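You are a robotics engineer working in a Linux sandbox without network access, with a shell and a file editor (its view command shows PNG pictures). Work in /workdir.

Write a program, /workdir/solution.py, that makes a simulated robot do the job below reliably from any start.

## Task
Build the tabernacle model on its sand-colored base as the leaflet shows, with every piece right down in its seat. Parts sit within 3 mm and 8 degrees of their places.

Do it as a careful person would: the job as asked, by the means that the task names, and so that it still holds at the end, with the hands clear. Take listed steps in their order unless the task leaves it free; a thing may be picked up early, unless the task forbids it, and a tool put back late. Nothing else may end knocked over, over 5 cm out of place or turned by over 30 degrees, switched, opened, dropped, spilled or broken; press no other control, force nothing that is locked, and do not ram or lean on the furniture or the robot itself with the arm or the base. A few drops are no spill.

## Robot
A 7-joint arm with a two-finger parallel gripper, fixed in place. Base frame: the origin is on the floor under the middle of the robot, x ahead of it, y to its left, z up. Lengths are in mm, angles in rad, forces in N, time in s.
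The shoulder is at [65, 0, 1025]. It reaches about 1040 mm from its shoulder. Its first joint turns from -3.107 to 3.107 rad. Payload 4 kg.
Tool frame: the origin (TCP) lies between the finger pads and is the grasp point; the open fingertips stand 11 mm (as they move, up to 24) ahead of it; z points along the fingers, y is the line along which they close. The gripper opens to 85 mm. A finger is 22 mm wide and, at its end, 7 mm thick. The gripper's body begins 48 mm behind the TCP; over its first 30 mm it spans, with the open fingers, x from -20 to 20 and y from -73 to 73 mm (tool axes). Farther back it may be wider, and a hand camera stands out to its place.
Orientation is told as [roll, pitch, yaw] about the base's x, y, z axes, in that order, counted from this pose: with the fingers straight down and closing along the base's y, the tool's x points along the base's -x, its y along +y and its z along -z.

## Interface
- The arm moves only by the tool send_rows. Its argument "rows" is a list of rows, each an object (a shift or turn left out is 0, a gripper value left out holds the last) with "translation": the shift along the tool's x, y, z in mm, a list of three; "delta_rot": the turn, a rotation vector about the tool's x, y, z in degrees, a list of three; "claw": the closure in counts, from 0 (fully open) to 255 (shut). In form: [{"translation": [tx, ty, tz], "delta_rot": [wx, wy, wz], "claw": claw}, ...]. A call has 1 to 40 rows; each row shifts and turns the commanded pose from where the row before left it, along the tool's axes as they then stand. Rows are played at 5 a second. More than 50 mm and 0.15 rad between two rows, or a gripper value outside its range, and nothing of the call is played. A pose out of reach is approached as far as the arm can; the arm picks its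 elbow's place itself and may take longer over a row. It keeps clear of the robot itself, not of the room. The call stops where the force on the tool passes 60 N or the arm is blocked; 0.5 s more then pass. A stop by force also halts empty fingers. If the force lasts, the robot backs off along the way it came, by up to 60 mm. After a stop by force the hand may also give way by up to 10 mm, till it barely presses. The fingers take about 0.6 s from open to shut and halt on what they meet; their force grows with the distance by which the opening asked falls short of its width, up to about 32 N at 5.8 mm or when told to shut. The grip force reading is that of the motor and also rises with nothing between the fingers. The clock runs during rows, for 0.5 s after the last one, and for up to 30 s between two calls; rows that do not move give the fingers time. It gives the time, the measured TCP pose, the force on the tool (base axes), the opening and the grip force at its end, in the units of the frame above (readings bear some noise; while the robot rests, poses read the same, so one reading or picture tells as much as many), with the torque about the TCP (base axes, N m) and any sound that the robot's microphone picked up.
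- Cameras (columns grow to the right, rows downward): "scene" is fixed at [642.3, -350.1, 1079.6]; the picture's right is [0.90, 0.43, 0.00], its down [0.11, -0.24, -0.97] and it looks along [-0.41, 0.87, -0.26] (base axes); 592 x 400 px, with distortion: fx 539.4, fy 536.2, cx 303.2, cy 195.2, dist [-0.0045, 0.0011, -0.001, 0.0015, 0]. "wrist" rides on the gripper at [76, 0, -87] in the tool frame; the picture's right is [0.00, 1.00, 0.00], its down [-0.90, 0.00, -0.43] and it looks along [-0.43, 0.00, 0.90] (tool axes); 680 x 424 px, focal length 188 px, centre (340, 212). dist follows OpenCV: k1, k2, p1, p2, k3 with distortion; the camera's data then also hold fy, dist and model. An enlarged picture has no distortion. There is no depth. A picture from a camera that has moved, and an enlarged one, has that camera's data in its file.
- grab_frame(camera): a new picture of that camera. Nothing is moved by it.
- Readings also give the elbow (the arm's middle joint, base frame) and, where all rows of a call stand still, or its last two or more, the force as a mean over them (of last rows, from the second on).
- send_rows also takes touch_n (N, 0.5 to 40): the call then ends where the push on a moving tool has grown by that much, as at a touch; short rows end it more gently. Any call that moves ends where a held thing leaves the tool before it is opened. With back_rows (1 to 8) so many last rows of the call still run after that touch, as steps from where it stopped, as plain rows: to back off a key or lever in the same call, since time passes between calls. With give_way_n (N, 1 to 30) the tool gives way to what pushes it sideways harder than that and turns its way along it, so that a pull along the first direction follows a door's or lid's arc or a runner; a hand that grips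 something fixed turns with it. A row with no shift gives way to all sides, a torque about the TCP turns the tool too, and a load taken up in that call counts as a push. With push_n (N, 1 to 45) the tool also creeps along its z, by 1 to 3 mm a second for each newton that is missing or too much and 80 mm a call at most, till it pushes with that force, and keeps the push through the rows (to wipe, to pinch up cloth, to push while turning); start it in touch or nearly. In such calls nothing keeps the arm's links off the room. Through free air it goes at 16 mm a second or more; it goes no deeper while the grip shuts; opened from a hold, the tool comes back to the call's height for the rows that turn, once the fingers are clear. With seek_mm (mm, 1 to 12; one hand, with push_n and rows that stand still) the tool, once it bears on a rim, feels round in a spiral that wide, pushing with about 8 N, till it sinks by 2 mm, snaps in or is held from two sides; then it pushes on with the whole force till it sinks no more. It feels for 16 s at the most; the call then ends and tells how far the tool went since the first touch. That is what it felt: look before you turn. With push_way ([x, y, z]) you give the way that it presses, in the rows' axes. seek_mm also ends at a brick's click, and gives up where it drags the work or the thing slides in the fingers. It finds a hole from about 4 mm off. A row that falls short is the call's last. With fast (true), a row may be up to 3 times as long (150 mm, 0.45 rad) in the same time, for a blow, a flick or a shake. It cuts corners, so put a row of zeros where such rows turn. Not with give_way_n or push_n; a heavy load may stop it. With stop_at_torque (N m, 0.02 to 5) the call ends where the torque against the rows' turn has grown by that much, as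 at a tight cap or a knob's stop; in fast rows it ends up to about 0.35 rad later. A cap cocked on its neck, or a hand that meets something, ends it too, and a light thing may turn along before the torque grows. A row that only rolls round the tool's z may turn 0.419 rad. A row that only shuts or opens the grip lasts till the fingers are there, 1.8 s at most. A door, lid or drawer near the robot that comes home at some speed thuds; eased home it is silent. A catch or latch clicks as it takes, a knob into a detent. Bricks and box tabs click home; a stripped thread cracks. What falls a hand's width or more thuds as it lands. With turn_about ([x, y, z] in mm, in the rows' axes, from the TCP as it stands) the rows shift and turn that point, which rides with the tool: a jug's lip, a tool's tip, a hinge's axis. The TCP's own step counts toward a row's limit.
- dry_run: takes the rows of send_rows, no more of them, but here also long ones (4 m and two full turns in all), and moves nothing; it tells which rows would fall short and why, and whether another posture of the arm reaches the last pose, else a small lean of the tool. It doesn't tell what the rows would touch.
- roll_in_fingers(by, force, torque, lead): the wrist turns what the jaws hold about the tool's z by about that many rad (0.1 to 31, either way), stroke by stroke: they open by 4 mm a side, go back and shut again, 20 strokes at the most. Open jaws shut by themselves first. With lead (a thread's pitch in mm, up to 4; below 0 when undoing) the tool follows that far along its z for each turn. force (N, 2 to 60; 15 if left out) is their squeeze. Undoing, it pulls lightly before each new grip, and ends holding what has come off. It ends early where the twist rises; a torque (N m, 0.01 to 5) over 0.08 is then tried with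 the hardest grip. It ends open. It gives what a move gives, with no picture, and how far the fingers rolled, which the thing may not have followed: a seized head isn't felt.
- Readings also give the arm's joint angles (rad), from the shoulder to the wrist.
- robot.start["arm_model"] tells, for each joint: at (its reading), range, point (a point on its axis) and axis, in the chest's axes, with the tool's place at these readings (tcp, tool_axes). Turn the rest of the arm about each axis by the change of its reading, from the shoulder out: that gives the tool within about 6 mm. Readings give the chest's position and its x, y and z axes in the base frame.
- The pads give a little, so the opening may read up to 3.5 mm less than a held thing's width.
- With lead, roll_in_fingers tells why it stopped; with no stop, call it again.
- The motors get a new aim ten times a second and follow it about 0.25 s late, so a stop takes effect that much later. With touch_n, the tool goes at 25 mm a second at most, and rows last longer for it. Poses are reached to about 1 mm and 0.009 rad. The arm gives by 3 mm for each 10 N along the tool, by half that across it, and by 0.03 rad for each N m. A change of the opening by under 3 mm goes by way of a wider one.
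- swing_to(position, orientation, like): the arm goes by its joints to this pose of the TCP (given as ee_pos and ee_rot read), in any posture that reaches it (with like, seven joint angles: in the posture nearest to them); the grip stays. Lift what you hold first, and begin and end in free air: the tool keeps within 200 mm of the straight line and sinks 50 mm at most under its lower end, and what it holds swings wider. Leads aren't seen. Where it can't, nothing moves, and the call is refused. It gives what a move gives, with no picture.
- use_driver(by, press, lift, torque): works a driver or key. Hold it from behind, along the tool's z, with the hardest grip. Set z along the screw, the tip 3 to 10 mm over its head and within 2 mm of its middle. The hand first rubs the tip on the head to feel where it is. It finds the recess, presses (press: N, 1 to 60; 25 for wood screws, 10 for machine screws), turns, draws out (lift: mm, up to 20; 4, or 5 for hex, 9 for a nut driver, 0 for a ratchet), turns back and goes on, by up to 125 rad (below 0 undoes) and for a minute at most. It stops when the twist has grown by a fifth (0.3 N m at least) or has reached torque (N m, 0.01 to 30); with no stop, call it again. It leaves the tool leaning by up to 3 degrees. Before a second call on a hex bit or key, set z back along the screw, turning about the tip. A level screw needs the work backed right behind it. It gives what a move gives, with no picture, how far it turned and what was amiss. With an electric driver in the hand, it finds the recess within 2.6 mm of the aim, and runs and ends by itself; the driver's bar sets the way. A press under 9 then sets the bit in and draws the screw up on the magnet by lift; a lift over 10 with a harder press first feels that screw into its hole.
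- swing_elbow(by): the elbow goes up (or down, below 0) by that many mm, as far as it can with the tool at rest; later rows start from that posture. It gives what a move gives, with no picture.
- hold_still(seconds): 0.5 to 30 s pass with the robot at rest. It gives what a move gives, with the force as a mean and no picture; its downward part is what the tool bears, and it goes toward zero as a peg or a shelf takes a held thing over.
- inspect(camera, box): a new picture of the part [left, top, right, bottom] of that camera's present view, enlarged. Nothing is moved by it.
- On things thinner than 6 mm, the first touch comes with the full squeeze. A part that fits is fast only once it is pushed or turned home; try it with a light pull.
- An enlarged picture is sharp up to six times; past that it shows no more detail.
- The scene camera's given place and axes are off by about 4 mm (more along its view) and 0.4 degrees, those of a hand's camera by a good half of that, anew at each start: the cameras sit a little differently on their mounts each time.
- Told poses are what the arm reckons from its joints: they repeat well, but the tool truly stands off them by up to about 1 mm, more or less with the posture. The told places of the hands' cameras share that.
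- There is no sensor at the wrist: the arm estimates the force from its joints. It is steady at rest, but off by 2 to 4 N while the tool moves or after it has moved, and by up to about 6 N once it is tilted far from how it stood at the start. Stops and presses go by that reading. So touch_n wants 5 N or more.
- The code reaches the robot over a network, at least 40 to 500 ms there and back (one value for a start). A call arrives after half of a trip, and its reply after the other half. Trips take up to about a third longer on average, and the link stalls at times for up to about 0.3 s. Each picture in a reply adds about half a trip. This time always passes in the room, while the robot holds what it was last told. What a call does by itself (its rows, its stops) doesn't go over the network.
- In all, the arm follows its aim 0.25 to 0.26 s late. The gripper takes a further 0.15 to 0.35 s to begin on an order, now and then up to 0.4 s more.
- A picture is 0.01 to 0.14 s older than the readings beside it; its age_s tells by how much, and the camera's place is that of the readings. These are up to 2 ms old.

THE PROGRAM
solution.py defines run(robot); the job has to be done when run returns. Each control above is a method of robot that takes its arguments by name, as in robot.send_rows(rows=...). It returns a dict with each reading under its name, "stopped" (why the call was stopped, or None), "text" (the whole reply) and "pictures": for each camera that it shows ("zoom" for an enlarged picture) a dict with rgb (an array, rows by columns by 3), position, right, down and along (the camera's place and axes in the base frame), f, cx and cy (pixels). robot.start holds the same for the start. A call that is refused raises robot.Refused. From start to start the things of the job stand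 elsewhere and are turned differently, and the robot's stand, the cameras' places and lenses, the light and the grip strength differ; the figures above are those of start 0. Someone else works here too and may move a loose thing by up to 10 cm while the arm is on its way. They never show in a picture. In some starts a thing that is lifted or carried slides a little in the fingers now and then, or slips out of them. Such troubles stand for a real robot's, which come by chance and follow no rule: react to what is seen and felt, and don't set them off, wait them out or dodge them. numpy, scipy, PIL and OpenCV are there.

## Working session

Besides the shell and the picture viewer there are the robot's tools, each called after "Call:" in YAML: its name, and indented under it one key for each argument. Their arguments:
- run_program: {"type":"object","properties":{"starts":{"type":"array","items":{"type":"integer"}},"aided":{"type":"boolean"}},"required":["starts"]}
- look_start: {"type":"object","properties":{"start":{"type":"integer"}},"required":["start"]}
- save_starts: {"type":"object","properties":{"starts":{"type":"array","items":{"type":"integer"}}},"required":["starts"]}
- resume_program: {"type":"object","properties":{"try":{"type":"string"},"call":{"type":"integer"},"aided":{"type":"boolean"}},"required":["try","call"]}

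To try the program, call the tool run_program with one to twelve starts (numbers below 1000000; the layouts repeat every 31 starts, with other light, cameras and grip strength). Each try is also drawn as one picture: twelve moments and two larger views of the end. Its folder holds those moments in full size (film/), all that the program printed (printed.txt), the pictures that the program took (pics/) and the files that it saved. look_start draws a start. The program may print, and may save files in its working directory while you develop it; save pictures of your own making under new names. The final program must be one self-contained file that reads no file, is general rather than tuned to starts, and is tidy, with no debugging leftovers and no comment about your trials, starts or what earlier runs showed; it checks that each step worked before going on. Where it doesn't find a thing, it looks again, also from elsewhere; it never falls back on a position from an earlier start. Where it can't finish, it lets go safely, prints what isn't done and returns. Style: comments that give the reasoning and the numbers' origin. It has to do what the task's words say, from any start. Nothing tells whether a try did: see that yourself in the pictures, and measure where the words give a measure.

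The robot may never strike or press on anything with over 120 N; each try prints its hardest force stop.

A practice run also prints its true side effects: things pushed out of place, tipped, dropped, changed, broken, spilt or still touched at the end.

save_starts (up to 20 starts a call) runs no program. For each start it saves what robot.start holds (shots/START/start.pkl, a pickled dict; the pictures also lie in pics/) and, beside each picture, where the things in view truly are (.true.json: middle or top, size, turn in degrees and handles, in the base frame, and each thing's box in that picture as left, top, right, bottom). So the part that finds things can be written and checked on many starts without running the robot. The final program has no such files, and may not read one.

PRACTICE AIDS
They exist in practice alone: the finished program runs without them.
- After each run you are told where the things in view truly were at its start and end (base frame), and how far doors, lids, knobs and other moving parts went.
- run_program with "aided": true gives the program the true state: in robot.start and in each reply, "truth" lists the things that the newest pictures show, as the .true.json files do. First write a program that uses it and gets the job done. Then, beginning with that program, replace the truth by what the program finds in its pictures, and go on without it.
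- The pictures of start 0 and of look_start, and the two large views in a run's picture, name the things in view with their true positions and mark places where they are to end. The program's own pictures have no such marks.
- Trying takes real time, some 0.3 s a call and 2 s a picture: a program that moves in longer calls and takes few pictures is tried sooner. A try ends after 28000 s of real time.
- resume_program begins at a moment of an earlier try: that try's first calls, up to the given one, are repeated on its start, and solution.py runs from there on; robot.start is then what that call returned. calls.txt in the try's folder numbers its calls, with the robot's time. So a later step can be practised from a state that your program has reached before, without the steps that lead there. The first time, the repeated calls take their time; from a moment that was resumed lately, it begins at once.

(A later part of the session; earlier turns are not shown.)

```bash
cd /workdir && wc -l src/*.py && awk 'length>120{print FILENAME": "FNR}' src/*.py && cat src/f_job.py
```

```text
   235 src/a_geometry.py
   212 src/b_kit.py
   657 src/c_vision.py
   260 src/d_arm.py
   343 src/e_plan.py
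   630 src/f_job.py
  2337 total
src/a_geometry.py: 1
src/b_kit.py: 131
src/c_vision.py: 304
src/c_vision.py: 446
src/c_vision.py: 599
src/f_job.py: 97
src/f_job.py: 255
src/f_job.py: 350
src/f_job.py: 434
src/f_job.py: 490


# -------------------------------------------------------------------------------------------------------- the job

TABLE_GUESS = 740.0     # a table's height, to start the search; the true one is measured on the base
HIGH = 115              # of the travelling hand over the table: 15 over the tallest thing, a long wall on its end
LOOK_FROM = 55          # back from the grip pose; from here the fingers don't hide the piece
HOVER = 5               # of a piece over its seat's mouth, for the last look
FOUND = 0.5             # least rating of a match
WIDTH_TOLERANCE = 2.6   # between the opening read and the piece's width; the pads give a little
MOVES = 14              # for each seat, counting those that fail and those that only turn a piece over
RACK_PITCH = 42         # of the slots for veil, screen and walls
WALL_RACK = Shape(None, [box(120, 304, (0, 16), spacing=3)])
PILLAR_RACK = Shape(None, [box(180, 46, (0, 16), spacing=3)])
BASIN_BLOCK = Shape(None, [lathe([(52, 0), (52, 12)])])
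# What to look for in a wide picture, in this order: the cue, its height over the table, and what it may be.
CUES = [('purple', 55, [VEIL]), ('blue', 55, [SCREEN]), ('water', 26, [BASIN]), ('island', 15, FURNITURE),
        ('copper', 22, [BRONZE, FOOT, BASIN]),
        ('gold', 22, [CHEST, COVER, LAMPSTAND, TABLE, INCENSE, PILLAR, SHORT_WALL, LONG_WALL])]


@dataclass(eq=False)
class Piece:
    kind: Kind
    pose: np.ndarray
    shape: Shape            # what shows of it
    astray: bool = False    # it has left its place in the layout
    studied: bool = False   # its pose comes from several sides

    @property
    def middle(self):
        return apply(self.pose, self.shape.middle)


def corners(shape, T, margin=0.0):
    return apply(T, list(itertools.product(*zip(shape.low - margin, shape.high + margin))))


def misfit(T, goal):
    """How a piece at T is off its goal: sideways and upwards in mm, and its tilt in degrees."""
    off = inverse(goal) @ T
    return norm(apply(off, FOOT_POINT)[:2]), off[2, 3], tilt_of(off)


def sits_right(kind, T, goal):
    """The task allows 3 mm; a tilt of 3 degrees takes a wall's or a pillar's middle 2 mm aside.

    Nothing can be lower than its seat, so a few mm that way are the camera's error.
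    """
    aside, up, tilt = misfit(T, goal)
    turn = np.degrees(norm(turn_between(T, kind.nearest_likeness(goal, T))))
    return aside < 2.2 and -6 < up < 3 and turn < 7 and tilt < (3 if kind.shape.high[2] > 60 else 6)


class Builder:
    def __init__(self, robot):
        self.arm = Arm(robot)
        self.seats = leaflet_order()
        self.base = None
        self.table = None
        self.side_view = False      # whether the fixed camera shows the base well enough to measure with
        self.loose = []             # the pieces found and not yet seated
        self.seated = {}            # seat -> its piece's measured pose in the base's frame
        self.holders = {}           # shape of a rack -> its pose
        self.held = None            # the kind of piece in the fingers
        self.grip = None            # how it sits in them
        self.last_seen = None       # where a piece was before it went missing
        self.stance = None          # the tool pose that the hand was last sent to grip or leave at
        self.failed = []

    # What is known

    @property
    def table_z(self):
        return self.base[2, 3] - BASE_HEIGHT

    def riders(self, but=None):
        return [(seat.kind.seated, T) for seat, T in self.seated.items() if seat is not but]

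    def built(self, but=None):
        return [(shape, self.base @ T) for shape, T in self.riders(but)]

    def lying_about(self, but=None):
        return [(p.shape, p.pose) for p in self.loose if p is not but]

    def pieces(self, but=None):
        return self.built(but) + self.lying_about(but)

    def things(self, but=None):
        return [(BASE, self.base), *self.holders.items(), *self.pieces(but)]

    def surroundings(self, but=None):
        return Surroundings(self.things(but), self.table, self.arm.linkage, self.failed)

    def missing(self, kind):
        """Whether a piece of this kind is still to be seated and isn't located."""
        return sum(s.kind is kind and s not in self.seated for s in self.seats) > sum(p.kind is kind for p in self.loose)

    def goal(self, seat, base=None):
        """Where a piece is to end; one that rests on others follows them, as they have some play in their seats."""
        play = np.mean([self.seated[s][:3, 3] - s.place for s in seat.on], axis=0) * (1, 1, 0) if seat.on else 0 * X
        return (self.base if base is None else base) @ shifted(seat.pose, play.clip(-0.6, 0.6))

    # Getting about with the empty hand

    def raised(self, T):
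        """The tool pose, raised so that the hand passes over everything on the table."""
        return shifted(T, Z * max(0, self.table_z + HIGH - lowest(hand_at(T, 0))))

    def travel(self, target, **options):
        start, end = self.raised(self.arm.tool), self.raised(target)
        dip = max(self.raised(T)[2, 3] - T[2, 3] for T in path(start, end, self.arm.pivot, 40))
        self.arm.move(shifted(start, Z * dip), shifted(end, Z * dip), target, settle=2, **options)

    def go_to_view(self, target):
        """Goes to a pose high over the table. The fingers open wide, out of the picture.

        Up there the arm has room to get back into its usual posture.
        """
        arm = self.arm
        if self.base is not None:
            target = self.raised(target)
            if self.raised(arm.tool)[2, 3] > arm.tool[2, 3] + 3:
                arm.move(self.raised(arm.tool), settle=1)
        if not arm.reach(target, opening=85) or (arm.twist > 0.4 and slant_of(target) < 1):
            arm.swing(target)
            arm.move(target, opening=85)

    def from_aside(self, points):
        """The fixed camera's view, in a list. It looks from low down, so it tells the heights that the hand's can't."""
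        return [self.arm.look(points, 5, 'scene')] if self.side_view else []

    # Finding the base, and the cameras' true places

    def base_guesses(self):
        """Places to look for the base: where the fixed camera suggests it, then all round in front of the robot."""
        view = self.arm.look(camera='scene')
        learn_cast(view, view.lens)
        for _, T in spot_base(view, TABLE_GUESS)[:1]:
            if 300 < norm(T[:2, 3] - SHOULDER[:2]) < 900:
                yield T[:3, 3]
        for angle in rad([45, 0, 85, -45, -85]):
            yield np.array([SHOULDER[0] + 550 * np.cos(angle), 550 * np.sin(angle), TABLE_GUESS + BASE_HEIGHT])

    def sight_base(self, guess):
        """Looks for the base from above a place; gives the view and the base's Fit in it, or None."""
        for _ in range(2):
            self.go_to_view(viewpoint(guess, 380))
            wide = self.arm.look()
            learn_cast(wide, wide.lens)
            spots = spot_base(wide, guess[2] - BASE_HEIGHT, self.holders.items())
            if not spots or spots[0][0] < (0.4 if self.seated else 0.7):
                return None
            T = spots[0][1]
            view = self.arm.look(corners(BASE, T, 15), 4)
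            fit = max((fit_base(view, T @ pose(turn=Z * turn), 14, (10, 10, 20, 1, 1, 4), self.riders())
                       for turn in (0, np.pi)), key=lambda fit: fit.support)
            if fit.support > (0.45 if self.seated else 0.6) and fit.count > 100:    # the pieces shade its rims
                return view, fit
            guess = np.r_[T[:2, 3], guess[2]]
        return None

    def find_base(self):
        """Locates the base and calibrates the cameras on it. Gives the wide pictures that were taken on the way."""
        first = next(filter(None, map(self.sight_base, self.base_guesses())), None)
        if first is None:
            raise Trouble("the base isn't in sight")
        self.base = first[1].pose
        sightings, wides = [(first[0], self.base)], []
        # Opposite yaws tell the camera's offset across the tool, different tilts its offset along it.
        for around, tilt in ((90, 22), (90, -12), (270, -12), (270, 22)):
            self.go_to_view(viewpoint(self.base[:3, 3], 270, around, tilt))
            view = self.arm.look(corners(BASE, self.base), 3)
            fit = fit_base(view, self.base, 16, (10, 10, 10, 1.5, 1.5, 3))
            if fit.support > 0.6:
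                sightings.append((view, fit.pose))
            wides += [self.arm.look()] if tilt < 0 else []
        self.base, disagreement = calibrate(sightings, self.arm.lenses['wrist'])
        if len(sightings) < 4 or disagreement > 2:
            raise Trouble("the views of the base don't agree")
        self.side_view = register(self.arm.look(corners(BASE, self.base, 20), 4, 'scene'), self.base)
        return wides

    def note_base(self, T):
        self.base = pose((*T[:2, 3], self.base[2, 3]), Z * heading(T))

    def see_base(self, view, others=()):
        """The base's pose in a close view. A piece seen with it then shares the errors of the arm's reckoning.

        The base lies loose, and a piece on its way in may push it by some mm.
        """
        hiding = self.riders(), [*self.lying_about(), *others]
        fit = fit_base(view, self.base, 0, (1.5, 1.5, 0.7, 0.15, 0.15, 0.5), *hiding)
        if fit.count < 40:      # the hand and the pieces hide nearly all of it
            return fit.pose if fit.support > 0.7 else self.base
        if fit.support < 0.7:
            pushed = fit_base(view, self.base, 9, (2, 2, 0.7, 0.15, 0.15, 1), *hiding)
            fit = pushed if pushed.support > fit.support + 0.04 else fit
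        if fit.support < 0.35:
            raise Trouble("the base isn't where it was")
        self.note_base(fit.pose)
        return fit.pose

    def relocate_base(self):
        """Looks at the whole base where it was; if it isn't plainly there, seeks it afresh."""
        self.go_to_view(overhead(self.base))
        fit = fit_base(self.arm.look(corners(BASE, self.base, 15), 4), self.base, 14, (3, 3, 0.7, 0.15, 0.15, 2),
                       self.riders(), self.lying_about())
        sighting = self.sight_base(self.base[:3, 3]) if fit.support < 0.6 else None
        if sighting and sighting[1].support > fit.support + 0.05:
            fit = sighting[1]
        if fit.support < 0.35:
            raise Trouble("the base isn't in sight")
        self.note_base(fit.pose)

    # Finding the pieces

    def identify(self, view, spot, kinds):
        """The upright piece that best explains a spot, after its rating."""
        rated = []
        for kind in kinds:
            floor = self.table_z + kind.rest
            place = (*view.at_height(view.pixels(spot), floor + kind.laid_out.middle[2])[:2], floor)
            reach = 14 + 0.45 * kind.laid_out.radius
            score, T = match(view, kind.laid_out, upright_poses(kind, place), reach, self.pieces())
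            rated.append((score, Piece(kind, T, kind.laid_out)))
        return max(rated, key=lambda r: r[0])

    def add(self, piece):
        """Notes a piece of the layout, and its holder.

        Veil and screen give the line of their rack, in which the walls follow at the same pitch.
        """
        self.loose.append(piece)
        curtains = [p.pose for kind in (VEIL, SCREEN) for p in self.loose if p.kind is kind]
        pillars = np.array([p.pose[:3, 3] for p in self.loose if p.kind is PILLAR])
        if piece.kind in (VEIL, SCREEN) and len(curtains) == 2:
            pitch = curtains[1][:3, 3] - curtains[0][:3, 3]
            if abs(norm(pitch) - RACK_PITCH) < 4:
                way = unit(sum(T[:3, 1] * np.sign(T[:3, 1] @ pitch) for T in curtains) + unit(pitch))
                slots = [pose(curtains[1][:3, 3] + way * RACK_PITCH * i, Z * np.arctan2(-way[0], way[1]))
                         for i in range(1, 6)]
                self.loose = [p for p in self.loose if p.kind not in (SHORT_WALL, LONG_WALL)]
                self.loose += [Piece(kind, T, kind.laid_out) for kind, T in zip([SHORT_WALL] + [LONG_WALL] * 4, slots)]
                self.holders[WALL_RACK] = shifted(slots[1], -Z * LONG_WALL.rest)
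        elif piece.kind is PILLAR and len(pillars) == 4:
            way = np.linalg.svd(pillars - pillars.mean(axis=0))[2][0]
            self.holders[PILLAR_RACK] = pose(pillars.mean(axis=0) - Z * PILLAR.rest, Z * np.arctan2(way[1], way[0]))
        elif piece.kind is BASIN:
            self.holders[BASIN_BLOCK] = pose(piece.pose[:3, 3] - Z * BASIN.rest)

    def overviews(self, *first):
        """Wide pictures of the table from one side after another, each with the place that it is aimed at."""
        round_base = [(0, -50, 180), (220, -30, 150), (-220, -30, 210), (0, 70, 270), (0, -130, 90)]
        for place, around in [*[(p, 180) for p in first], *[(apply(self.base, (x, y, 0)), a) for x, y, a in round_base]]:
            place = np.array([*place[:2], self.table_z])
            self.go_to_view(viewpoint(place, 400, around))
            yield self.arm.panorama(), place

    def recognise(self, wide, centre):
        """Notes the pieces that are plain to see from where the arm stands. Gives the doubtful ones, the best first."""
        close, doubtful = None, []
        for cue, height, kinds in CUES:
            spots = find_spots(wide, cue, self.table_z + height, self.pieces())
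            for spot, _ in sorted(spots, key=lambda s: norm(s[0] - centre) + 4 * s[1])[:20]:
                sought = list(filter(self.missing, kinds))
                u, v = np.round(wide.pixels(spot)).astype(int)
                if sought and norm(spot - centre) < 480 and not grown(wide.draw(self.pieces()), 4)[v, u]:
                    region = spot + np.array(list(both(55, 55, 25)))
                    if close is None or not close.shows(close.pixels(region)).all():
                        close = self.arm.look(region, 4)
                    score, piece = self.identify(close, spot, sought)
                    if score > FOUND + 0.15:
                        self.add(piece)
                    elif score > FOUND - 0.1:
                        doubtful.append((score, piece))
        return [piece for _, piece in sorted(doubtful, key=lambda d: -d[0])]

    def survey(self, wides):
        """Locates the pieces as they are laid out, and maps the table. A doubtful match gets a closer look."""
        for wide, centre in self.overviews():
            wides.append(wide)
            for guess in self.recognise(wide, centre)[:10]:
                if self.missing(guess.kind):
                    self.go_to_view(viewpoint(guess.middle, 240))
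< truncated lines 304-353 >
...iece.studied = piece.studied, False
        if score > FOUND + 0.08:
            piece.pose = piece.kind.nearest_likeness(T, piece.pose)
            return not (piece.astray and other_way_up([view], piece.kind, T, others))
        return studied and not is_gone(view, piece.shape, piece.pose, others)       # it may only glare from here

    # Moving one piece

    def choose(self, seat):
        """A piece for the seat and the plan for its next move. One that is astray comes first, then the nearest."""
        goal = self.goal(seat)
        pieces = sorted((p for p in self.loose if p.kind is seat.kind),
                        key=lambda p: (not p.astray, norm(p.pose[:2, 3] - SHOULDER[:2])))
        astray = [p for p in pieces if p.astray]
        for some in (astray, pieces[len(astray):]):
            for play, planner, piece in itertools.product((PLAY_TO_TAKE, TIGHT_PLAY), (plan_transfer, plan_regrasp), some):
                plan = planner(seat.kind, piece.pose, goal, self.surroundings(but=piece), play)
                if plan:
                    return piece, plan
        self.loose = [p for p in self.loose if p not in astray]     # to be sought and measured anew
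        raise Trouble('there is no way to grip it' if pieces else "it isn't in sight")

    def hold(self, kind, grip):
        self.held, self.grip = kind, grip
        self.arm.pivot = grip.pivot if kind else Z * fingertips(self.arm.width)

    def take(self, piece, plan):
        arm, grip = self.arm, plan.grip
        piece.pose, self.stance, self.last_seen = plan.start, grip.stance(plan.start), piece.middle
        opening = grip.opening(piece.pose, plan.play)
        if plan.steep or arm.twist > 0.9:
            self.go_to_view(overhead(piece.pose))
        arm.pivot = Z * fingertips(grip.width)
        self.travel(grip.stance(piece.pose, LOOK_FROM), opening=opening)
        if not self.measure(piece):
            self.loose.remove(piece)
            raise Trouble("it isn't where it was")
        stance = grip.stance(piece.pose)
        if self.surroundings(but=piece).room(hand_at(stance, opening)) < 0:
            raise Trouble('there is no room for the hand where it stands now')
        # The fingertips come forward as they shut, and have to stay off the table.
        stance = shifted(stance, Z * max(0, self.table_z + 0.2 - lowest(hand_at(stance, grip.width))))
        arm.move(grip.stance(piece.pose, LOOK_FROM - 8), settle=1)
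        arm.move(stance, step=5, touch_n=TOUCH)
        if norm((arm.tool - stance)[:3, 3]) > 1:
            arm.move(stance)
        arm.set_opening(0)
        if abs(arm.width - grip.width) > WIDTH_TOLERANCE:
            raise Trouble(f'the fingers closed to {arm.width} mm instead of {grip.width}')
        self.loose.remove(piece)
        # The pads square the piece up and centre it between them; along them it stays where it stood.
        along_pads = (apply(inverse(arm.tool) @ piece.pose, grip.centre) - apply(grip.piece, grip.centre)) * (1, 0, 1)
        self.hold(piece.kind, replace(grip, piece=shifted(grip.piece, along_pads)))
        arm.move(shifted(arm.tool, Z * 14), step=6, settle=1, touch_n=20)       # gently, out of its rack

    def easiest(self, places, play):
        """Of (pose, cost) pairs, the pose to which the held piece is most easily brought, or None."""
        around, best = self.surroundings(), (np.inf, None)
        for place, cost in places:
            for T in self.held.likenesses(place):
                turn = cost + 0.25 * abs(turning(self.arm.tool, self.grip.tool_for(T))[1])
                total = turn + stance_cost(self.held, self.grip, T, play, around, best[0] - turn)
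                if total < best[0]:
                    best = total, T
        return best[1]

    def carry(self, place, offset):
        self.stance, end = self.grip.stance(place), shifted(self.grip.tool_for(place), offset)
        route = low_route(self.arm.tool, end, self.grip, self.held.shape, self.surroundings())
        self.arm.move(route[0], *route, step=20, halts=False)

    def see_grip(self, shape):
        """Measures how the piece sits in the fingers; gives the hand camera's view."""
        if abs(self.arm.width - self.grip.width) > WIDTH_TOLERANCE:
            raise Trouble('it slipped in the fingers')
        region = corners(self.held.shape, self.arm.tool @ self.grip.piece, 22)
        views = [self.arm.look(region, 3), *self.from_aside(region)]
        fit = fit_held(views, shape, self.grip.piece, self.pieces())
        if fit.support < 0.5 and self.side_view:        # something may stand in the fixed camera's way
            alone = fit_held(views[:1], shape, self.grip.piece, self.pieces())
            fit = alone if alone.support > fit.support + 0.15 else fit
        if fit.support < 0.35:
            raise Trouble("it can't be made out in the fingers")
        self.hold(self.held, replace(self.grip, piece=fit.pose))
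        return views[0]

    def see_held(self, seat):
        """Looks at the piece in the fingers and the base together. Gives the piece's pose and its goal's, as seen."""
        kind = self.held
        sunk = (self.arm.tool @ self.grip.piece)[2, 3] < self.goal(seat)[2, 3] + kind.plunge - 1
        view = self.see_grip(kind.seated if sunk else kind.shape)
        piece = view.tool @ self.grip.piece
        return piece, kind.nearest_likeness(self.goal(seat, self.see_base(view, [(kind.shape, piece)])), piece)

    def correction(self, piece, goal, rise):
        """The tool pose that brings the piece, seen at `piece`, to this height over its goal."""
        return shifted(goal, Z * rise) @ inverse(piece) @ self.arm.tool

    def way_in(self, seat):
        """The level direction in which a piece over its seat gains most room from its neighbours; zero if it has none."""
        over = shifted(self.goal(seat), Z * (seat.kind.plunge + HOVER))

        def room(way):
            return sum(gap([(seat.kind.shape, shifted(over, way * by))], self.built()) for by in (3, 7, 12)) - norm(way)

        return max((self.base[:3, :3] @ (x, y, 0) for x in (0, -1, 1) for y in (0, -1, 1)), key=room)

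    def approach(self, seat):
        """Brings the held piece to just over its seat, from the side where there is room."""
        arm, way, hover = self.arm, self.way_in(seat), seat.kind.plunge + HOVER
        goal = self.easiest([(self.goal(seat), 0)], PLAY_TO_LEAVE)
        if goal is None:
            raise Trouble('the grip leaves no room at the seat')
        self.carry(goal, 12 * way + Z * (hover + 9))
        for _ in range(3):
            over = shifted(self.correction(*self.see_held(seat), hover), 2 * way)
            arm.move(shifted(over, Z * max(0, arm.tool[2, 3] - over[2, 3])), step=5, settle=1)
            if arm.reach(over, step=5, touch_n=TOUCH):
                return
            arm.move(shifted(arm.tool, Z * 4), step=4)      # it caught on a neighbour, and is aimed afresh
        raise Trouble("it doesn't get past its neighbours")

    def insert(self, seat):
        """Aims the piece by sight and lowers it into its seat. Gives its pose and its goal's, as seen at the end."""
        arm, plunge = self.arm, seat.kind.plunge
        for _ in range(3):
            piece, goal = self.see_held(seat)
            over, home = (self.correction(piece, goal, rise) for rise in (plunge + 3, -2))
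            arm.move(over, step=3, settle=2)
            arm.reach(home, step=2, touch_n=TOUCH)
            piece, goal = self.see_held(seat)
            aside, up, _ = misfit(piece, goal)
            if aside < 4 and 2 <= up < plunge + 2:
                arm.wiggle()
                arm.reach(shifted(arm.tool, -Z * (up + 1)), step=2, touch_n=TOUCH)
                piece, goal = self.see_held(seat)
                aside, up, _ = misfit(piece, goal)
            if aside < 2.5 and up < 2:
                return piece, goal
            arm.move(shifted(arm.tool, Z * max(2, plunge + HOVER - up)), step=4)
        raise Trouble("it won't go down into its seat")

    def let_go(self, piece, goal):
        """Opens and draws back. A wall that went in leaning would stay so; the loosened fingers set it upright."""
        arm, width, closing_line = self.arm, self.grip.width, self.arm.tool[:3, 1]
        lean = apply(goal - piece, self.grip.centre) @ closing_line
        self.last_seen = apply(piece, self.held.shape.middle)
        self.hold(None, None)
        if abs(lean) > 1:
            arm.set_opening(width + 4)
            arm.reach(shifted(arm.tool, closing_line * np.clip(lean, -7, 7)), step=2)
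        arm.set_opening(width + 2 * PLAY_TO_LEAVE)
        arm.move(shifted(arm.tool, Z * 25), shifted(arm.tool, Z * LOOK_FROM), step=12)

    def set_down(self, place=None):
        """Sets the held piece down on the table: at a given place, or else where that is easiest, upright if it can be."""
        arm, kind = self.arm, self.held
        here = arm.tool @ self.grip.piece
        if place is None:
            stages = stages_for(kind, apply(here, kind.shape.middle), self.surroundings())
            place = self.easiest([(T, cost + tilt_of(T)) for T, cost in stages], PLAY_TO_TAKE)
        if place is None:
            raise Trouble('there is no place to set it down')
        self.carry(place, Z * CLEARANCE)
        with contextlib.suppress(Trouble):      # if it can't be made out, the touch still finds the table
            self.see_grip(kind.shape)
        down = self.grip.stance(place)
        arm.move(shifted(down, Z * max(8, arm.tool[2, 3] - down[2, 3])), step=5, settle=1)
        arm.reach(shifted(down, -Z * 3), step=2, touch_n=TOUCH)
        self.loose.append(Piece(kind, place, kind.shape, astray=True))
        self.let_go(place, place)

    def see_seated(self, seat, views):
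        """Measures the piece in a seat. Gives its pose in the base's frame if it is right down there, else None."""
        shape = seat.kind.seated
        base = self.see_base(views[0], [(shape, self.goal(seat))])
        fit = fit_seated(views, shape, self.goal(seat, base), self.pieces(but=seat))
        right = fit.support > 0.35 and sits_right(seat.kind, fit.pose, self.goal(seat, base))
        return inverse(base) @ fit.pose if right else None

    def confirm(self, seat, view):
        """Notes whether a seat is rightly filled. One picture can deceive, so a doubt is settled from all round."""
        found = self.see_seated(seat, [view])
        self.last_seen = apply(self.goal(seat), seat.kind.seated.middle)
        if found is None:
            found = self.see_seated(seat, self.look_round(self.last_seen, seat.kind))
        self.seated.pop(seat, None)
        if found is not None:
            self.seated[seat] = found

    def advance(self, seat):
        """One move towards filling the seat."""
        piece, plan = self.choose(seat)
        self.take(piece, plan)
        if plan.staging:
            self.set_down(plan.goal)
            return
        self.approach(seat)
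        self.let_go(*self.insert(seat))
        self.confirm(seat, self.arm.look(corners(seat.kind.seated, self.goal(seat), 30), 3.5))
        if seat not in self.seated:
            raise Trouble("it doesn't sit right after the release")

    def free_hand(self):
        """Sets down what the hand holds, opens it and lifts it clear."""
        arm = self.arm
        if self.held and arm.width > 2:
            arm.reach(shifted(arm.tool, Z * 14), step=5, settle=1)
            self.set_down()
        if self.held:
            self.last_seen = apply(arm.tool @ self.grip.piece, self.held.shape.middle)
            self.hold(None, None)
        arm.set_opening(arm.width + 2 * PLAY_TO_LEAVE)
        arm.reach(self.raised(arm.tool), step=10)

    def take_stock(self, seat):
        """Seeks the seat's piece if it is missing. It may turn out to be in the seat."""
        if self.missing(seat.kind):
            self.seek(seat.kind)
        for piece in self.loose:
            if piece.kind is seat.kind and sits_right(seat.kind, piece.pose, self.goal(seat)):
                self.loose.remove(piece)
                self.seated[seat] = inverse(self.base) @ piece.pose
                return

    def fill(self, seat):
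        """Moves the seat's piece until it is seated; gives up early if three times running no move comes about."""
        troubled, idle, self.failed = False, 0, []
        for _ in range(MOVES):
            try:
                if troubled:
                    self.free_hand()
                    self.relocate_base()
                troubled, self.stance = False, None
                self.take_stock(seat)
                if seat not in self.seated:
                    self.advance(seat)
                if seat in self.seated:
                    return
            except Trouble as trouble:
                print(f'{seat.kind.name}: {trouble}')
                troubled = True
                self.failed += [] if self.stance is None else [self.stance]
            idle = idle + 1 if self.stance is None else 0
            if idle == 3:
                break
        raise Trouble(f'the {seat.kind.name} could not be seated')

    # The whole

    def review(self):
        """Looks over the finished model. A piece that carries another is mostly hidden, and is right if that one is."""
        self.go_to_view(viewpoint(apply(self.base, (-20, 0, 30)), 260))
        view = self.arm.look(corners(BASE, shifted(self.base, Z * 40)), 3)
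        for seat in self.seats:
            if not any(seat in other.on for other in self.seats):
                with contextlib.suppress(Trouble):      # the walls may shade the base too much to measure by it
                    self.confirm(seat, view)

    def build(self):
        for attempt in range(3):
            try:
                self.survey(self.find_base())
                break
            except Trouble:
                if attempt == 2:
                    raise
        for seat in self.seats:
            self.fill(seat)
        self.review()
        for seat in self.seats:
            if seat not in self.seated:
                self.last_seen = apply(self.goal(seat), seat.kind.seated.middle)
                self.fill(seat)

    def withdraw(self):
        """Ends with the hand empty and clear. What can't be carried to a free place is lowered where it is."""
        if self.table is None:
            return
        with contextlib.suppress(Trouble):
            self.free_hand()
        if self.held:
            self.arm.reach(shifted(self.arm.tool, Z * (self.table_z - self.arm.tool[2, 3])), step=4, touch_n=TOUCH)
            self.hold(None, None)
            self.free_hand()


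def run(robot):
    builder = Builder(robot)
    try:
        builder.build()
    except Trouble as trouble:
        undone = ', '.join(seat.kind.name for seat in builder.seats if seat not in builder.seated)
        print(f'Stopped: {trouble}. Not done: {undone}')
    with contextlib.suppress(Trouble):
        builder.withdraw()
```

```bash
cd /workdir && cat src/d_arm.py && cat dev/tail.py dev/build.sh
```

```text
# -------------------------------------------------------------------------------------------------------- the arm

# From the arm's model: the shoulder's place, the two links, and the way from the wrist's centre to the TCP.
SHOULDER = np.array([60.0, 0, 1025])
UPPER_ARM, FOREARM, WRIST_BACK = 420.8, 314.3, 309.5
REACH = 727             # of the wrist's centre; 8 mm short of a straight elbow
NEAREST = 290           # of the wrist's centre; the elbow's stop keeps it 230 mm from the shoulder
TOUCH = 7               # N; the force reading is off by up to 4 N in motion


def pointing(yaw, tilt=0.0):
    """The tool pointing down. A tilt above zero turns it about the closing line so that the camera rises."""
    return pose(turn=Z * yaw) @ pose(turn=Y * tilt) @ DOWN


def azimuth(point):
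    return np.arctan2(point[1] - SHOULDER[1], point[0] - SHOULDER[0])


def slant_of(tool):
    return 180 - tilt_of(tool)


def wrist_centre(tool):
    """From the shoulder."""
    return apply(tool, -WRIST_BACK * Z) - SHOULDER


def within_reach(T, pivot):
    """The tool pose, leant about a point of the tool just as far as it takes for the arm to reach it."""
    if norm(wrist_centre(T)) <= REACH:
        return T
    point = apply(T, pivot)
    to_wrist, to_shoulder = apply(T, -WRIST_BACK * Z) - point, SHOULDER - point
    a, b = norm(to_wrist), norm(to_shoulder)
    excess = np.arccos(np.clip(to_wrist @ to_shoulder / (a * b), -1, 1)) - \
        np.arccos(np.clip((a * a + b * b - REACH ** 2) / (2 * a * b), -1, 1))
    return turned_about(point, unit(np.cross(to_wrist, to_shoulder)) * excess) @ T


def wrist_bend(T):
    """The angle between forearm and tool at this tool pose, with the elbow up."""
    wrist = wrist_centre(T)
    corner = np.arccos(np.clip((FOREARM ** 2 + wrist @ wrist - UPPER_ARM ** 2) / (2 * FOREARM * norm(wrist)), -1, 1))
    forearm = apply(pose(turn=unit(np.cross(Z, wrist)) * corner), unit(wrist))
    return np.arccos(np.clip(forearm @ T[:3, 2], -1, 1))


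def split(T):
    """A tool pose's lean from the vertical, as a rotation vector, and the yaw that is left."""
    lean = turn_onto(-Z, T[:3, 2])
    return lean, heading(pose(turn=-lean) @ T @ DOWN)


def last_joint(T):
    """The last joint's angle if the tool were stood upright where it is."""
    return wrapped(np.pi + split(T)[1] - azimuth(T[:3, 3]))


def turning(A, B):
    """How the tool turns from pose A to pose B without taking the last joint through its stop.

    Gives its attitude as a function of the share of the way, the change of yaw, and the change of lean.
    """
    (lean_a, yaw_a), (lean_b, yaw_b) = split(A), split(B)
    turn = wrapped(azimuth(B[:3, 3]) - azimuth(A[:3, 3])) + last_joint(B) - last_joint(A)
    if norm((B - A)[:3, 3]) < 100 and abs(wrapped(turn)) < 0.3:
        turn = wrapped(turn)
    return lambda s: pose(turn=(1 - s) * lean_a + s * lean_b) @ pointing(yaw_a + s * turn), turn, norm(lean_b - lean_a)


def path(A, B, pivot, step):
    """Tool poses from A to B, on which the pivot goes round the shoulder."""
    attitude, turn, lean = turning(A, B)
    a, b = apply(A, pivot) - SHOULDER, apply(B, pivot) - SHOULDER
    start, swing = np.arctan2(a[1], a[0]), wrapped(np.arctan2(b[1], b[0]) - np.arctan2(a[1], a[0]))
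    count = int(np.ceil(max((norm(b - a) + norm(pivot) * lean) / step, np.hypot(turn, lean) / 0.125, 1e-6)))
    poses = []
    for s in np.arange(1, count + 1) / count:
        radius, angle = (1 - s) * norm(a[:2]) + s * norm(b[:2]), start + s * swing
        point = SHOULDER + (radius * np.cos(angle), radius * np.sin(angle), (1 - s) * a[2] + s * b[2])
        poses.append(within_reach(pose(point) @ attitude(s) @ pose(-pivot), pivot))
    return poses


def rows_between(A, B):
    """Rows from one pose to the next: one, or more where it would pass a row's limits of 50 mm and 0.15 rad."""
    turn, shift = turn_between(A, B), apply(inverse(A), B[:3, 3])
    count = int(max(norm(shift) / 49, norm(turn) / 0.145)) + 1
    return [{'translation': (shift @ pose(turn=turn * i / count)[:3, :3] / count).tolist(),
             'delta_rot': np.degrees(turn / count).tolist()} for i in range(count)]


def claw(width):
    return int(round(np.clip(255 * (1 - width / 85), 0, 255)))


class Linkage:
    """The arm's joints, for rehearsing a move. The arm follows rows with the least turning of its joints."""

    def __init__(self, start):
        model, chest = start['arm_model'], pose(start['chest position'], np.transpose(start['chest axes']))
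        self.at, self.limits = np.array(model['at']), np.transpose(model['range'])
        self.points, self.axes = apply(chest, model['point']), unit(np.array(model['axis'])) @ chest[:3, :3].T
        self.tool = chest @ pose(model['tcp'], Rotation.from_matrix(np.transpose(model['tool_axes'])).as_matrix())

    def follow(self, joints, target):
        """The joint angles that the arm comes to at a pose near by, in two Newton steps."""
        for _ in range(2):
            T, points, axes = pose(), [], []
            for point, axis, angle in zip(self.points, self.axes, joints - self.at):
                points.append(apply(T, point))
                axes.append(T[:3, :3] @ axis)
                T = T @ turned_about(point, axis * angle)
            T = T @ self.tool
            rates = np.r_[np.cross(axes, T[:3, 3] - points).T / WRIST_BACK, np.transpose(axes)]
            miss = np.r_[(target - T)[:3, 3] / WRIST_BACK, T[:3, :3] @ turn_between(T, target)]
            joints = np.clip(joints + rates.T @ np.linalg.solve(rates @ rates.T + 1e-4 * np.eye(6), miss), *self.limits)
        return joints

    def elbow_up(self, T):
        """The joint angles at a nearly upright tool pose with the upper arm untwisted."""
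        joints = np.array([azimuth(SHOULDER + wrist_centre(T)), 0.7, 0, 1.4, 0, 1, last_joint(T)])
        for _ in range(8):
            joints = self.follow(joints, T) * (1, 1, 0.3, 1, 1, 1, 1)
        return self.follow(joints, T)

    def manages(self, poses, pivot):
        """Whether the arm gets through these poses with no joint near its stop, and ends much as it began."""
        joints = self.elbow_up(poses[0])
        for A, B in zip(poses, poses[1:]):
            for T in path(A, B, pivot, 30):
                joints = self.follow(joints, T)
                if np.delete(abs(joints - self.limits), 3, axis=1).min() < 0.1:     # the elbow has REACH and NEAREST
                    return False
        return twist(joints) < 1.2


def twist(joints):
    """How far the forearm is rolled out of its usual posture; tilted moves leave it so, and lower the elbow."""
    return abs(joints[4]) if joints[5] > 0 else np.pi


class Arm:
    def __init__(self, robot):
        self.robot, self.linkage = robot, Linkage(robot.start)
        self.lenses = {'wrist': Lens(), 'scene': Lens()}
        self.reading = robot.start
        self.pivot = 20 * Z     # the point of the tool that moves straight: the fingertips, or the held piece's foot

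    @property
    def tool(self):
        return pose(self.reading['ee_pos'], Rotation.from_euler('xyz', self.reading['ee_rot']).as_matrix()) @ DOWN

    @property
    def width(self):
        return self.reading['gripper_width']

    @property
    def twist(self):
        return twist(self.reading['joint angles'])

    def call(self, control, **arguments):
        try:
            reply = getattr(self.robot, control)(**arguments)
        except self.robot.Refused as refusal:
            raise Trouble(f'{control} was refused: {refusal}') from refusal
        self.reading = {**self.reading, **reply}

    def send(self, rows, **options):
        """Plays the rows; tells whether they ran to their end."""
        for first in range(0, len(rows), 40):
            self.call('send_rows', rows=rows[first:first + 40], **options)
            if self.reading['stopped']:
                return False
        return True

    def reach(self, *targets, step=40, opening=None, settle=3, halts=True, **options):
        """Goes through the poses, from where the tool is measured to be; tells whether it came to the last.

        With halts it waits a row at each, so that the corner isn't cut.
        """
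        rows, last = [], self.tool
        for target in targets:
            for T in path(last, target, self.pivot, step):
                rows += rows_between(last, T)
                last = T
            rows += [{}] * halts
        rows += [{}] * (settle - halts)
        if opening is not None:
            rows[0]['claw'] = claw(opening)
        return self.send(rows, **options) and norm(self.tool[:3, 3] - last[:3, 3]) < 8

    def move(self, *targets, **options):
        if not self.reach(*targets, **options):
            raise Trouble(f"the arm didn't arrive ({self.reading['stopped'] or 'it fell short'})")

    def swing(self, target):
        """Goes by the joints, which finds a way round the robot's own body where rows don't, and ends elbow up."""
        target = within_reach(target, self.pivot)
        turn = Rotation.from_matrix((target @ DOWN)[:3, :3]).as_euler('xyz')
        for _ in range(3):      # its search for a way may fail at one time and succeed at the next
            with contextlib.suppress(Trouble):
                return self.call('swing_to', position=target[:3, 3].tolist(), orientation=turn.tolist(),
                                 like=self.linkage.elbow_up(target).tolist())

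    def wiggle(self):
        """Presses down lightly while going round in small circles, which frees a piece that sticks on a chamfer."""
        middle = shifted(self.tool, -1.8 * Z)       # the arm gives by 1.8 mm at 6 N
        foot = apply(middle, self.pivot)
        self.reach(middle, *[shifted(turned_about(foot, Z * rad(0.7) * np.sin(2 * a)) @ middle,
                                     radius * np.array([np.cos(a), np.sin(a), 0]))
                             for radius in (0.7, 1.4) for a in np.arange(10) * np.pi / 5], middle, halts=False)

    def set_opening(self, width):
        self.send([{'claw': claw(width)}, {}, {}])

    def look(self, points=None, zoom=1.0, camera='wrist'):
        """A camera's picture, enlarged up to `zoom` times as long as it still shows all the points."""
        wide, lens = self.robot.start['pictures'][camera], self.lenses[camera]
        size = np.array(wide['rgb'].shape[1::-1])
        middle = size / 2
        if points is not None:
            told = self.tool @ CAMERA_ON_TOOL if camera == 'wrist' else camera_of(wide)
            local = apply(inverse(told @ lens.mount), np.reshape(points, (-1, 3)))
            uv = np.clip((wide['cx'], wide['cy']) + wide['f'] * local[:, :2] / np.maximum(local[:, 2:], 1), 0, size)
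            zoom = max(1, min(zoom, *(size / (np.ptp(uv, axis=0) + 14))))
            middle = np.clip((uv.min(axis=0) + uv.max(axis=0)) / 2, size / zoom / 2, size - size / zoom / 2)
        return self.enlarged(camera, middle - size / zoom / 2, middle + size / zoom / 2)

    def enlarged(self, camera, low, high):
        self.call('inspect', camera=camera, box=np.round([*low, *high]).astype(int).tolist())
        picture = self.reading['pictures']['zoom']
        tool = camera_of(picture) @ inverse(CAMERA_ON_TOOL) if camera == 'wrist' else self.tool
        return View.of(picture, self.lenses[camera], tool, self.width)

    def panorama(self):
        """All that the hand camera shows, twice as sharp: its four quarters enlarged and joined."""
        half = np.array(self.robot.start['pictures']['wrist']['rgb'].shape[1::-1]) // 2
        views = [[self.enlarged('wrist', half * (i, j), half * (i + 1, j + 1)) for i in (0, 1)] for j in (0, 1)]
        return replace(views[0][0], rgb=np.vstack([np.hstack([view.rgb for view in row]) for row in views]))


def viewpoint(point, distance, around=180, tilt=0):
    """The tool pose that shows a point in the clear middle of the picture, 6 degrees off the tool's axis.

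    With around = 180 degrees the camera is on the side away from the robot, and the last joint in mid range. Close to
    the robot the view is taken steeper and from farther off.
    """
    turn = pointing(azimuth(point) - rad(around), rad(tilt))
    sight = np.array([-np.sin(rad(6)), 0, np.cos(rad(6))])
    T = pose(point) @ turn @ pose(-CAMERA_ON_TOOL[:3, 3] - distance * sight)
    return T if norm(wrist_centre(T)) > NEAREST else viewpoint(point, distance + 8, around, 0.85 * tilt)


def overhead(T):
    """The view straight down on a thing, or as near it as the arm is at ease. There it is clear of everything."""
    out = (T[:3, 3] - SHOULDER) * (1, 1, 0)
    return viewpoint(T[:3, 3] - unit(out) * max(0, norm(out) - 640), 380)

# ---- development harness (not part of the final program)
import time as _time, pickle as _pickle, traceback as _tb, builtins as _bi, os as _os
np.set_printoptions(suppress=True, precision=2, linewidth=200)
DROPS = None; DROP_SEED = 2; CAP = 4300
_LOG = open('log.txt', 'w'); _CALLS = []; _T0 = _time.time(); _B = [None]
def _log(*a):
    _bi.print('[%d]' % len(_CALLS), *a, file=_LOG, flush=True)
def print(*a):
    _bi.print(('[%d] ' % len(_CALLS) + ' '.join(map(str, a)))[:100]); _log('PRINT', *a)
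def _six(T): return np.r_[T[:3, 3], np.degrees(cv2.Rodrigues(T[:3, :3].copy())[0].ravel())]
class _Rec:
    def __init__(s, r): s._r = r; s.start = r.start; s.Refused = r.Refused
    def __getattr__(s, name):
        f = getattr(s._r, name)
        def g(**kw):
            t = _time.time()
            if t - _T0 > CAP: raise SystemExit('cap')
            try: out = f(**kw)
            except s.Refused as e:
                _log('REFUSED', name, e); raise
            rec = {k: v for k, v in out.items() if k != 'pictures'}
            rec['pictures'] = {c: {k: v for k, v in p.items() if k != 'rgb'} for c, p in (out.get('pictures') or {}).items()}
            _CALLS.append((name, kw, rec)); _pickle.dump(_CALLS[-1], _CF); _CF.flush()
            if name != 'inspect':
                _log('   ', name, len(kw.get('rows', [])), {k: v for k, v in kw.items() if k != 'rows'}, out.get('ee_pos'), 'F', out.get('force'), 'w', out.get('gripper_width'), 'q357', [round(x, 1) for x in out.get('joint angles', [0])[2::2]], out.get('stopped') or '', *[l for l in out.get('text', '').split('\n') if 'sound' in l.lower() or 'hear' in l.lower()])
            _truth(out)
            return out
        return g
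_TR = {}
def _truth(out):
    tr = out.get('truth')
    if not tr: return
    if isinstance(tr, dict): tr = tr.get('things', tr)
    for t in tr:
        c = np.array(t['centre']); old = _TR.setdefault(t['name'], [])
        if not any(norm(c - o[0]) < 2.5 and abs(t['tilt'] - o[1]) < 3 for o in old):
            _log('  TRUE', t['name'], c, t['yaw'], 'tilt', t['tilt']); old.append((c, t['tilt']))
def _name(shape):
    for k in {s.kind for s in leaflet_order_0}:
        if shape in (k.shape, k.seated, k.laid_out): return k.name
    return 'base' if shape is BASE else '?'
leaflet_order_0 = leaflet_order()
_CF = open('calls.seq', 'wb'); _OF = open('over.seq', 'wb')
def _over(view, shape, T, tag, others=()):
    if not _SAVE: return
    p = view.patch(apply(T, shape.middle), shape.radius + 10, 9); k = min(3., 400 / max(p.rgb.shape[:2]))
    im = cv2.resize(p.rgb.clip(0, 255).astype(np.uint8), None, fx=k, fy=k, interpolation=cv2.INTER_CUBIC)
    for u in (p.pixels(apply(T, p.edges(shape, T, others)[0])) + .5) * k - .5: cv2.circle(im, (int(round(u[0])), int(round(u[1]))), 0, (255, 0, 0), -1)
    t = '%d %s' % (len(_CALLS), tag); cv2.putText(im, t, (3, 14), 0, .45, (0, 0, 0), 3); cv2.putText(im, t, (3, 14), 0, .45, (255, 255, 255), 1)
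    _pickle.dump((len(_CALLS), tag, cv2.imencode('.jpg', im[..., ::-1])[1]), _OF); _OF.flush()
_SAVE = True
def _wrap(name, after, owner=None):
    f = getattr(owner, name) if owner else globals()[name]
    def g(*a, **k):
        t = _time.process_time(); out = f(*a, **k); after(out, _time.process_time() - t, *a, **k); return out
    setattr(owner, name, g) if owner else globals().__setitem__(name, g)
def _a_match(o, t, view, shape, seeds, reach, others=(), *a, **k):
    if o[0] > .3:
        _log('  match', _name(shape), '%.2f' % o[0], _six(o[1]), 'moved', (o[1] - seeds[0])[:2, 3], 't%.1f' % t); _over(view, shape, o[1], 'match %s %.2f' % (_name(shape), o[0]), others)
_wrap('match', _a_match)
def _a_held(o, t, views, shape, grip, others=(), *a, **k):
    d = o.pose @ inverse(grip)
    _log('  held', _name(shape), '%.2f' % o.support, o.count, 'dfoot', apply(o.pose, FOOT_POINT) - apply(grip, FOOT_POINT), 'drot', _six(d)[3:], 'nv', len(views), 't%.1f' % t)
    for v in views: _over(v, shape, views[0].tool @ o.pose, 'held %s %.2f' % (_name(shape), o.support), others)
_wrap('fit_held', _a_held)
_wrap('fit_base', lambda o, t, view, T, *a, **k: _log('  base', '%.2f' % o.support, o.count, _six(inverse(T) @ o.pose), 't%.1f' % t))
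_wrap('calibrate', lambda o, t, s, lens: _log('CAL', _six(lens.mount), _six(o[0]), o[1], lens.cast, lens.brightness))
_wrap('misfit', lambda o, t, T, goal: _log('  misfit', np.array(o), (inverse(goal) @ T)[:3, 3]))
def _a_plan(o, t, kind, *a, **k):
    if _IN[0]: return
    if o is None: return _log('PLAN', kind.name, None, 't%.1f' % t)
    if o.play < 5: _log('TIGHT')
    g = o.grip; tl = inverse(g.piece); le = [np.degrees(norm(turn_between(g.tool_for(T), within_reach(g.tool_for(T), g.pivot)))) for T in (o.start, o.goal)]
    _log('PLAN', kind.name, 'cost %.1f w%g tilt %.0f slide %.0f lean %.1f/%.1f t%.1f rt%.0f' % (o.cost, g.width, 180 - tilt_of(tl), g.centre[0], *le, t, _time.time() - _T0), o.start[:3, 3])
    if o.staging: _log('  STAGE slants %.0f %.0f' % tuple(180 - tilt_of(g.tool_for(T)) for T in (o.start, o.goal)), 'up', o.start[2, :3], o.goal[2, :3], 'centre', g.centre, 'to', o.goal[:3, 3])
_wrap('plan_transfer', _a_plan)
_IN = [False]; _pr = plan_regrasp
def plan_regrasp(*a):
    _IN[0] = True
    try: return _pr(*a)
    finally: _IN[0] = False
_wrap('plan_regrasp', _a_plan)
_wrap('register', lambda o, t, v, b: _log('SCENE', _six(v.lens.mount), v.lens.cast, v.lens.brightness, o))
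def _a_any(o, t, views, kind, spot, z, others):
    _log('ANYHOW', kind.name, '%.2f' % o[0], 'mid', apply(o[1], kind.shape.middle), 'up', o[1][2, :3], 'spot', spot, 't%.1f' % t)
    _pickle.dump((len(_CALLS), kind.name, spot, z, [(_name(s), s in [k.kind.shape for k in leaflet_order_0], T) for s, T in others]), _AF); _AF.flush()
    for v in views: _over(v, o[2], o[1], 'any %s %.2f' % (kind.name, o[0]), others)
_AF = open('any.seq', 'wb'); _wrap('fit_anyhow', _a_any)
def _a_route(o, t, start, end, grip, shape, around):
    p = np.array([apply(T, grip.pivot) for T in o]); h = p[:, 2] - around.table.z - 5
    _log('ROUTE', len(o), 'h', h[::max(1, len(h) // 10)].round().astype(int), 'end %.0f' % h[-1], 't%.1f' % t)
    r = Relief(around, p[0], 0); im = cv2.applyColorMap((r.heights * 2.5).clip(0, 255).astype(np.uint8), cv2.COLORMAP_VIRIDIS)
    g = r.origin + r.cell * np.moveaxis(np.indices(r.heights.shape), 0, -1); im[around.table.inset(g) < 0] = 30
    for q in p: cv2.circle(im, tuple(int(x) for x in ((q[:2] - r.origin) / r.cell)[::-1]), 1, (0, 0, 255), -1)
    c = ((around.things[0][1][:2, 3] - r.origin) / r.cell).astype(int).clip(150, 350)
    _pickle.dump((len(_CALLS), 'route', cv2.imencode('.png', im[c[0] - 150:c[0] + 150, c[1] - 150:c[1] + 150])[1]), _OF); _OF.flush()
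_wrap('low_route', _a_route)
_wrap('wiggle', lambda o, t, a: _log('WIGGLE'), Arm)
# injected drops: DROPS = chance per seat that its first carry is cut short by opening the fingers
_done = set(); _carry = Builder.carry; _rng = [None]
def _carry_drop(b, place, offset):
    seat = next(s for s in b.seats if s not in b.seated and s not in _done_fail)
    if _rng[0] is None: _rng[0] = np.random.default_rng(int(abs(b.base[0, 3] * 1000)) + DROP_SEED)
    first = seat not in _done; _done.add(seat)
    if not first or _rng[0].random() > DROPS(seat.kind): return _carry(b, place, offset)
    arm = b.arm; route = low_route(arm.tool, shifted(b.grip.tool_for(place), offset), b.grip, b.held.shape, b.surroundings())
    k = int(_rng[0].integers(1, len(route) - 1)); rows, last = [], arm.tool
    for target in [route[0], *route[:k + 2]]:
        for T in path(last, target, arm.pivot, 20): rows += rows_between(last, T); last = T
    rows[max(0, len(rows) - 4)]['claw'] = claw(arm.width + 8)
    rows = rows[:-30], rows[-30:]
    _log('INJECT', seat.kind.name, k, len(route))
    for r in rows:
        if r: arm.send(r)
    arm.reach(shifted(arm.tool, Z * 30), step=15); arm.set_opening(0); arm.reach(shifted(arm.tool, -Z * 0.1))
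    raise Trouble('injected drop')
_done_fail = set(); _fill = Builder.fill
def _fill_on(b, seat):
    try:
        if any(s in _done_fail for s in seat.on): raise Trouble('x')
        _fill(b, seat)
    except Trouble as e:
        print('GAVE UP', seat.kind.name); _done_fail.add(seat)
        b.withdraw()
if DROPS: Builder.carry = _carry_drop; Builder.fill = _fill_on; _review = Builder.review; Builder.review = lambda b: None if _done_fail else _review(b)
def _a_seen(o, t, b, seat, views):
    f = _LF[0]
    _log('CHECK', seat.kind.name, o is not None, '%.2f' % f.support, f.count, 'nv', len(views), 't%.1f' % t)
    for view in views: _over(view, seat.kind.seated, f.pose, 'check %s %s %.2f' % (seat.kind.name, o is not None, f.support), b.pieces(but=seat))
_LF = [None]; _wrap('fit_seated', lambda o, *a: _LF.__setitem__(0, o))
_wrap('see_seated', _a_seen, Builder)
_wrap('add', lambda o, t, b, p: _log('FOUND', p.kind.name, p.pose[:3, 3], np.degrees(heading(p.pose)).round(1)), Builder)
_wrap('__init__', lambda o, t, b, r: _B.__setitem__(0, b), Builder)
_run = run
def run(robot):
    try:
        _run(_Rec(robot))
    except BaseException:
        _log(_tb.format_exc()); _bi.print(_tb.format_exc()[-400:])
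    finally:
        _bi.print('seated', len(_B[0].seated), 'calls', len(_CALLS), 'real %.0f cpu %.0f' % (_time.time() - _T0, _time.process_time()))
#!/bin/bash
cd /workdir; cat src/[a-y]_*.py > solution.py
[ "$1" = final ] || cat dev/tail.py >> solution.py
python3 -m py_compile solution.py && wc -l solution.py
```

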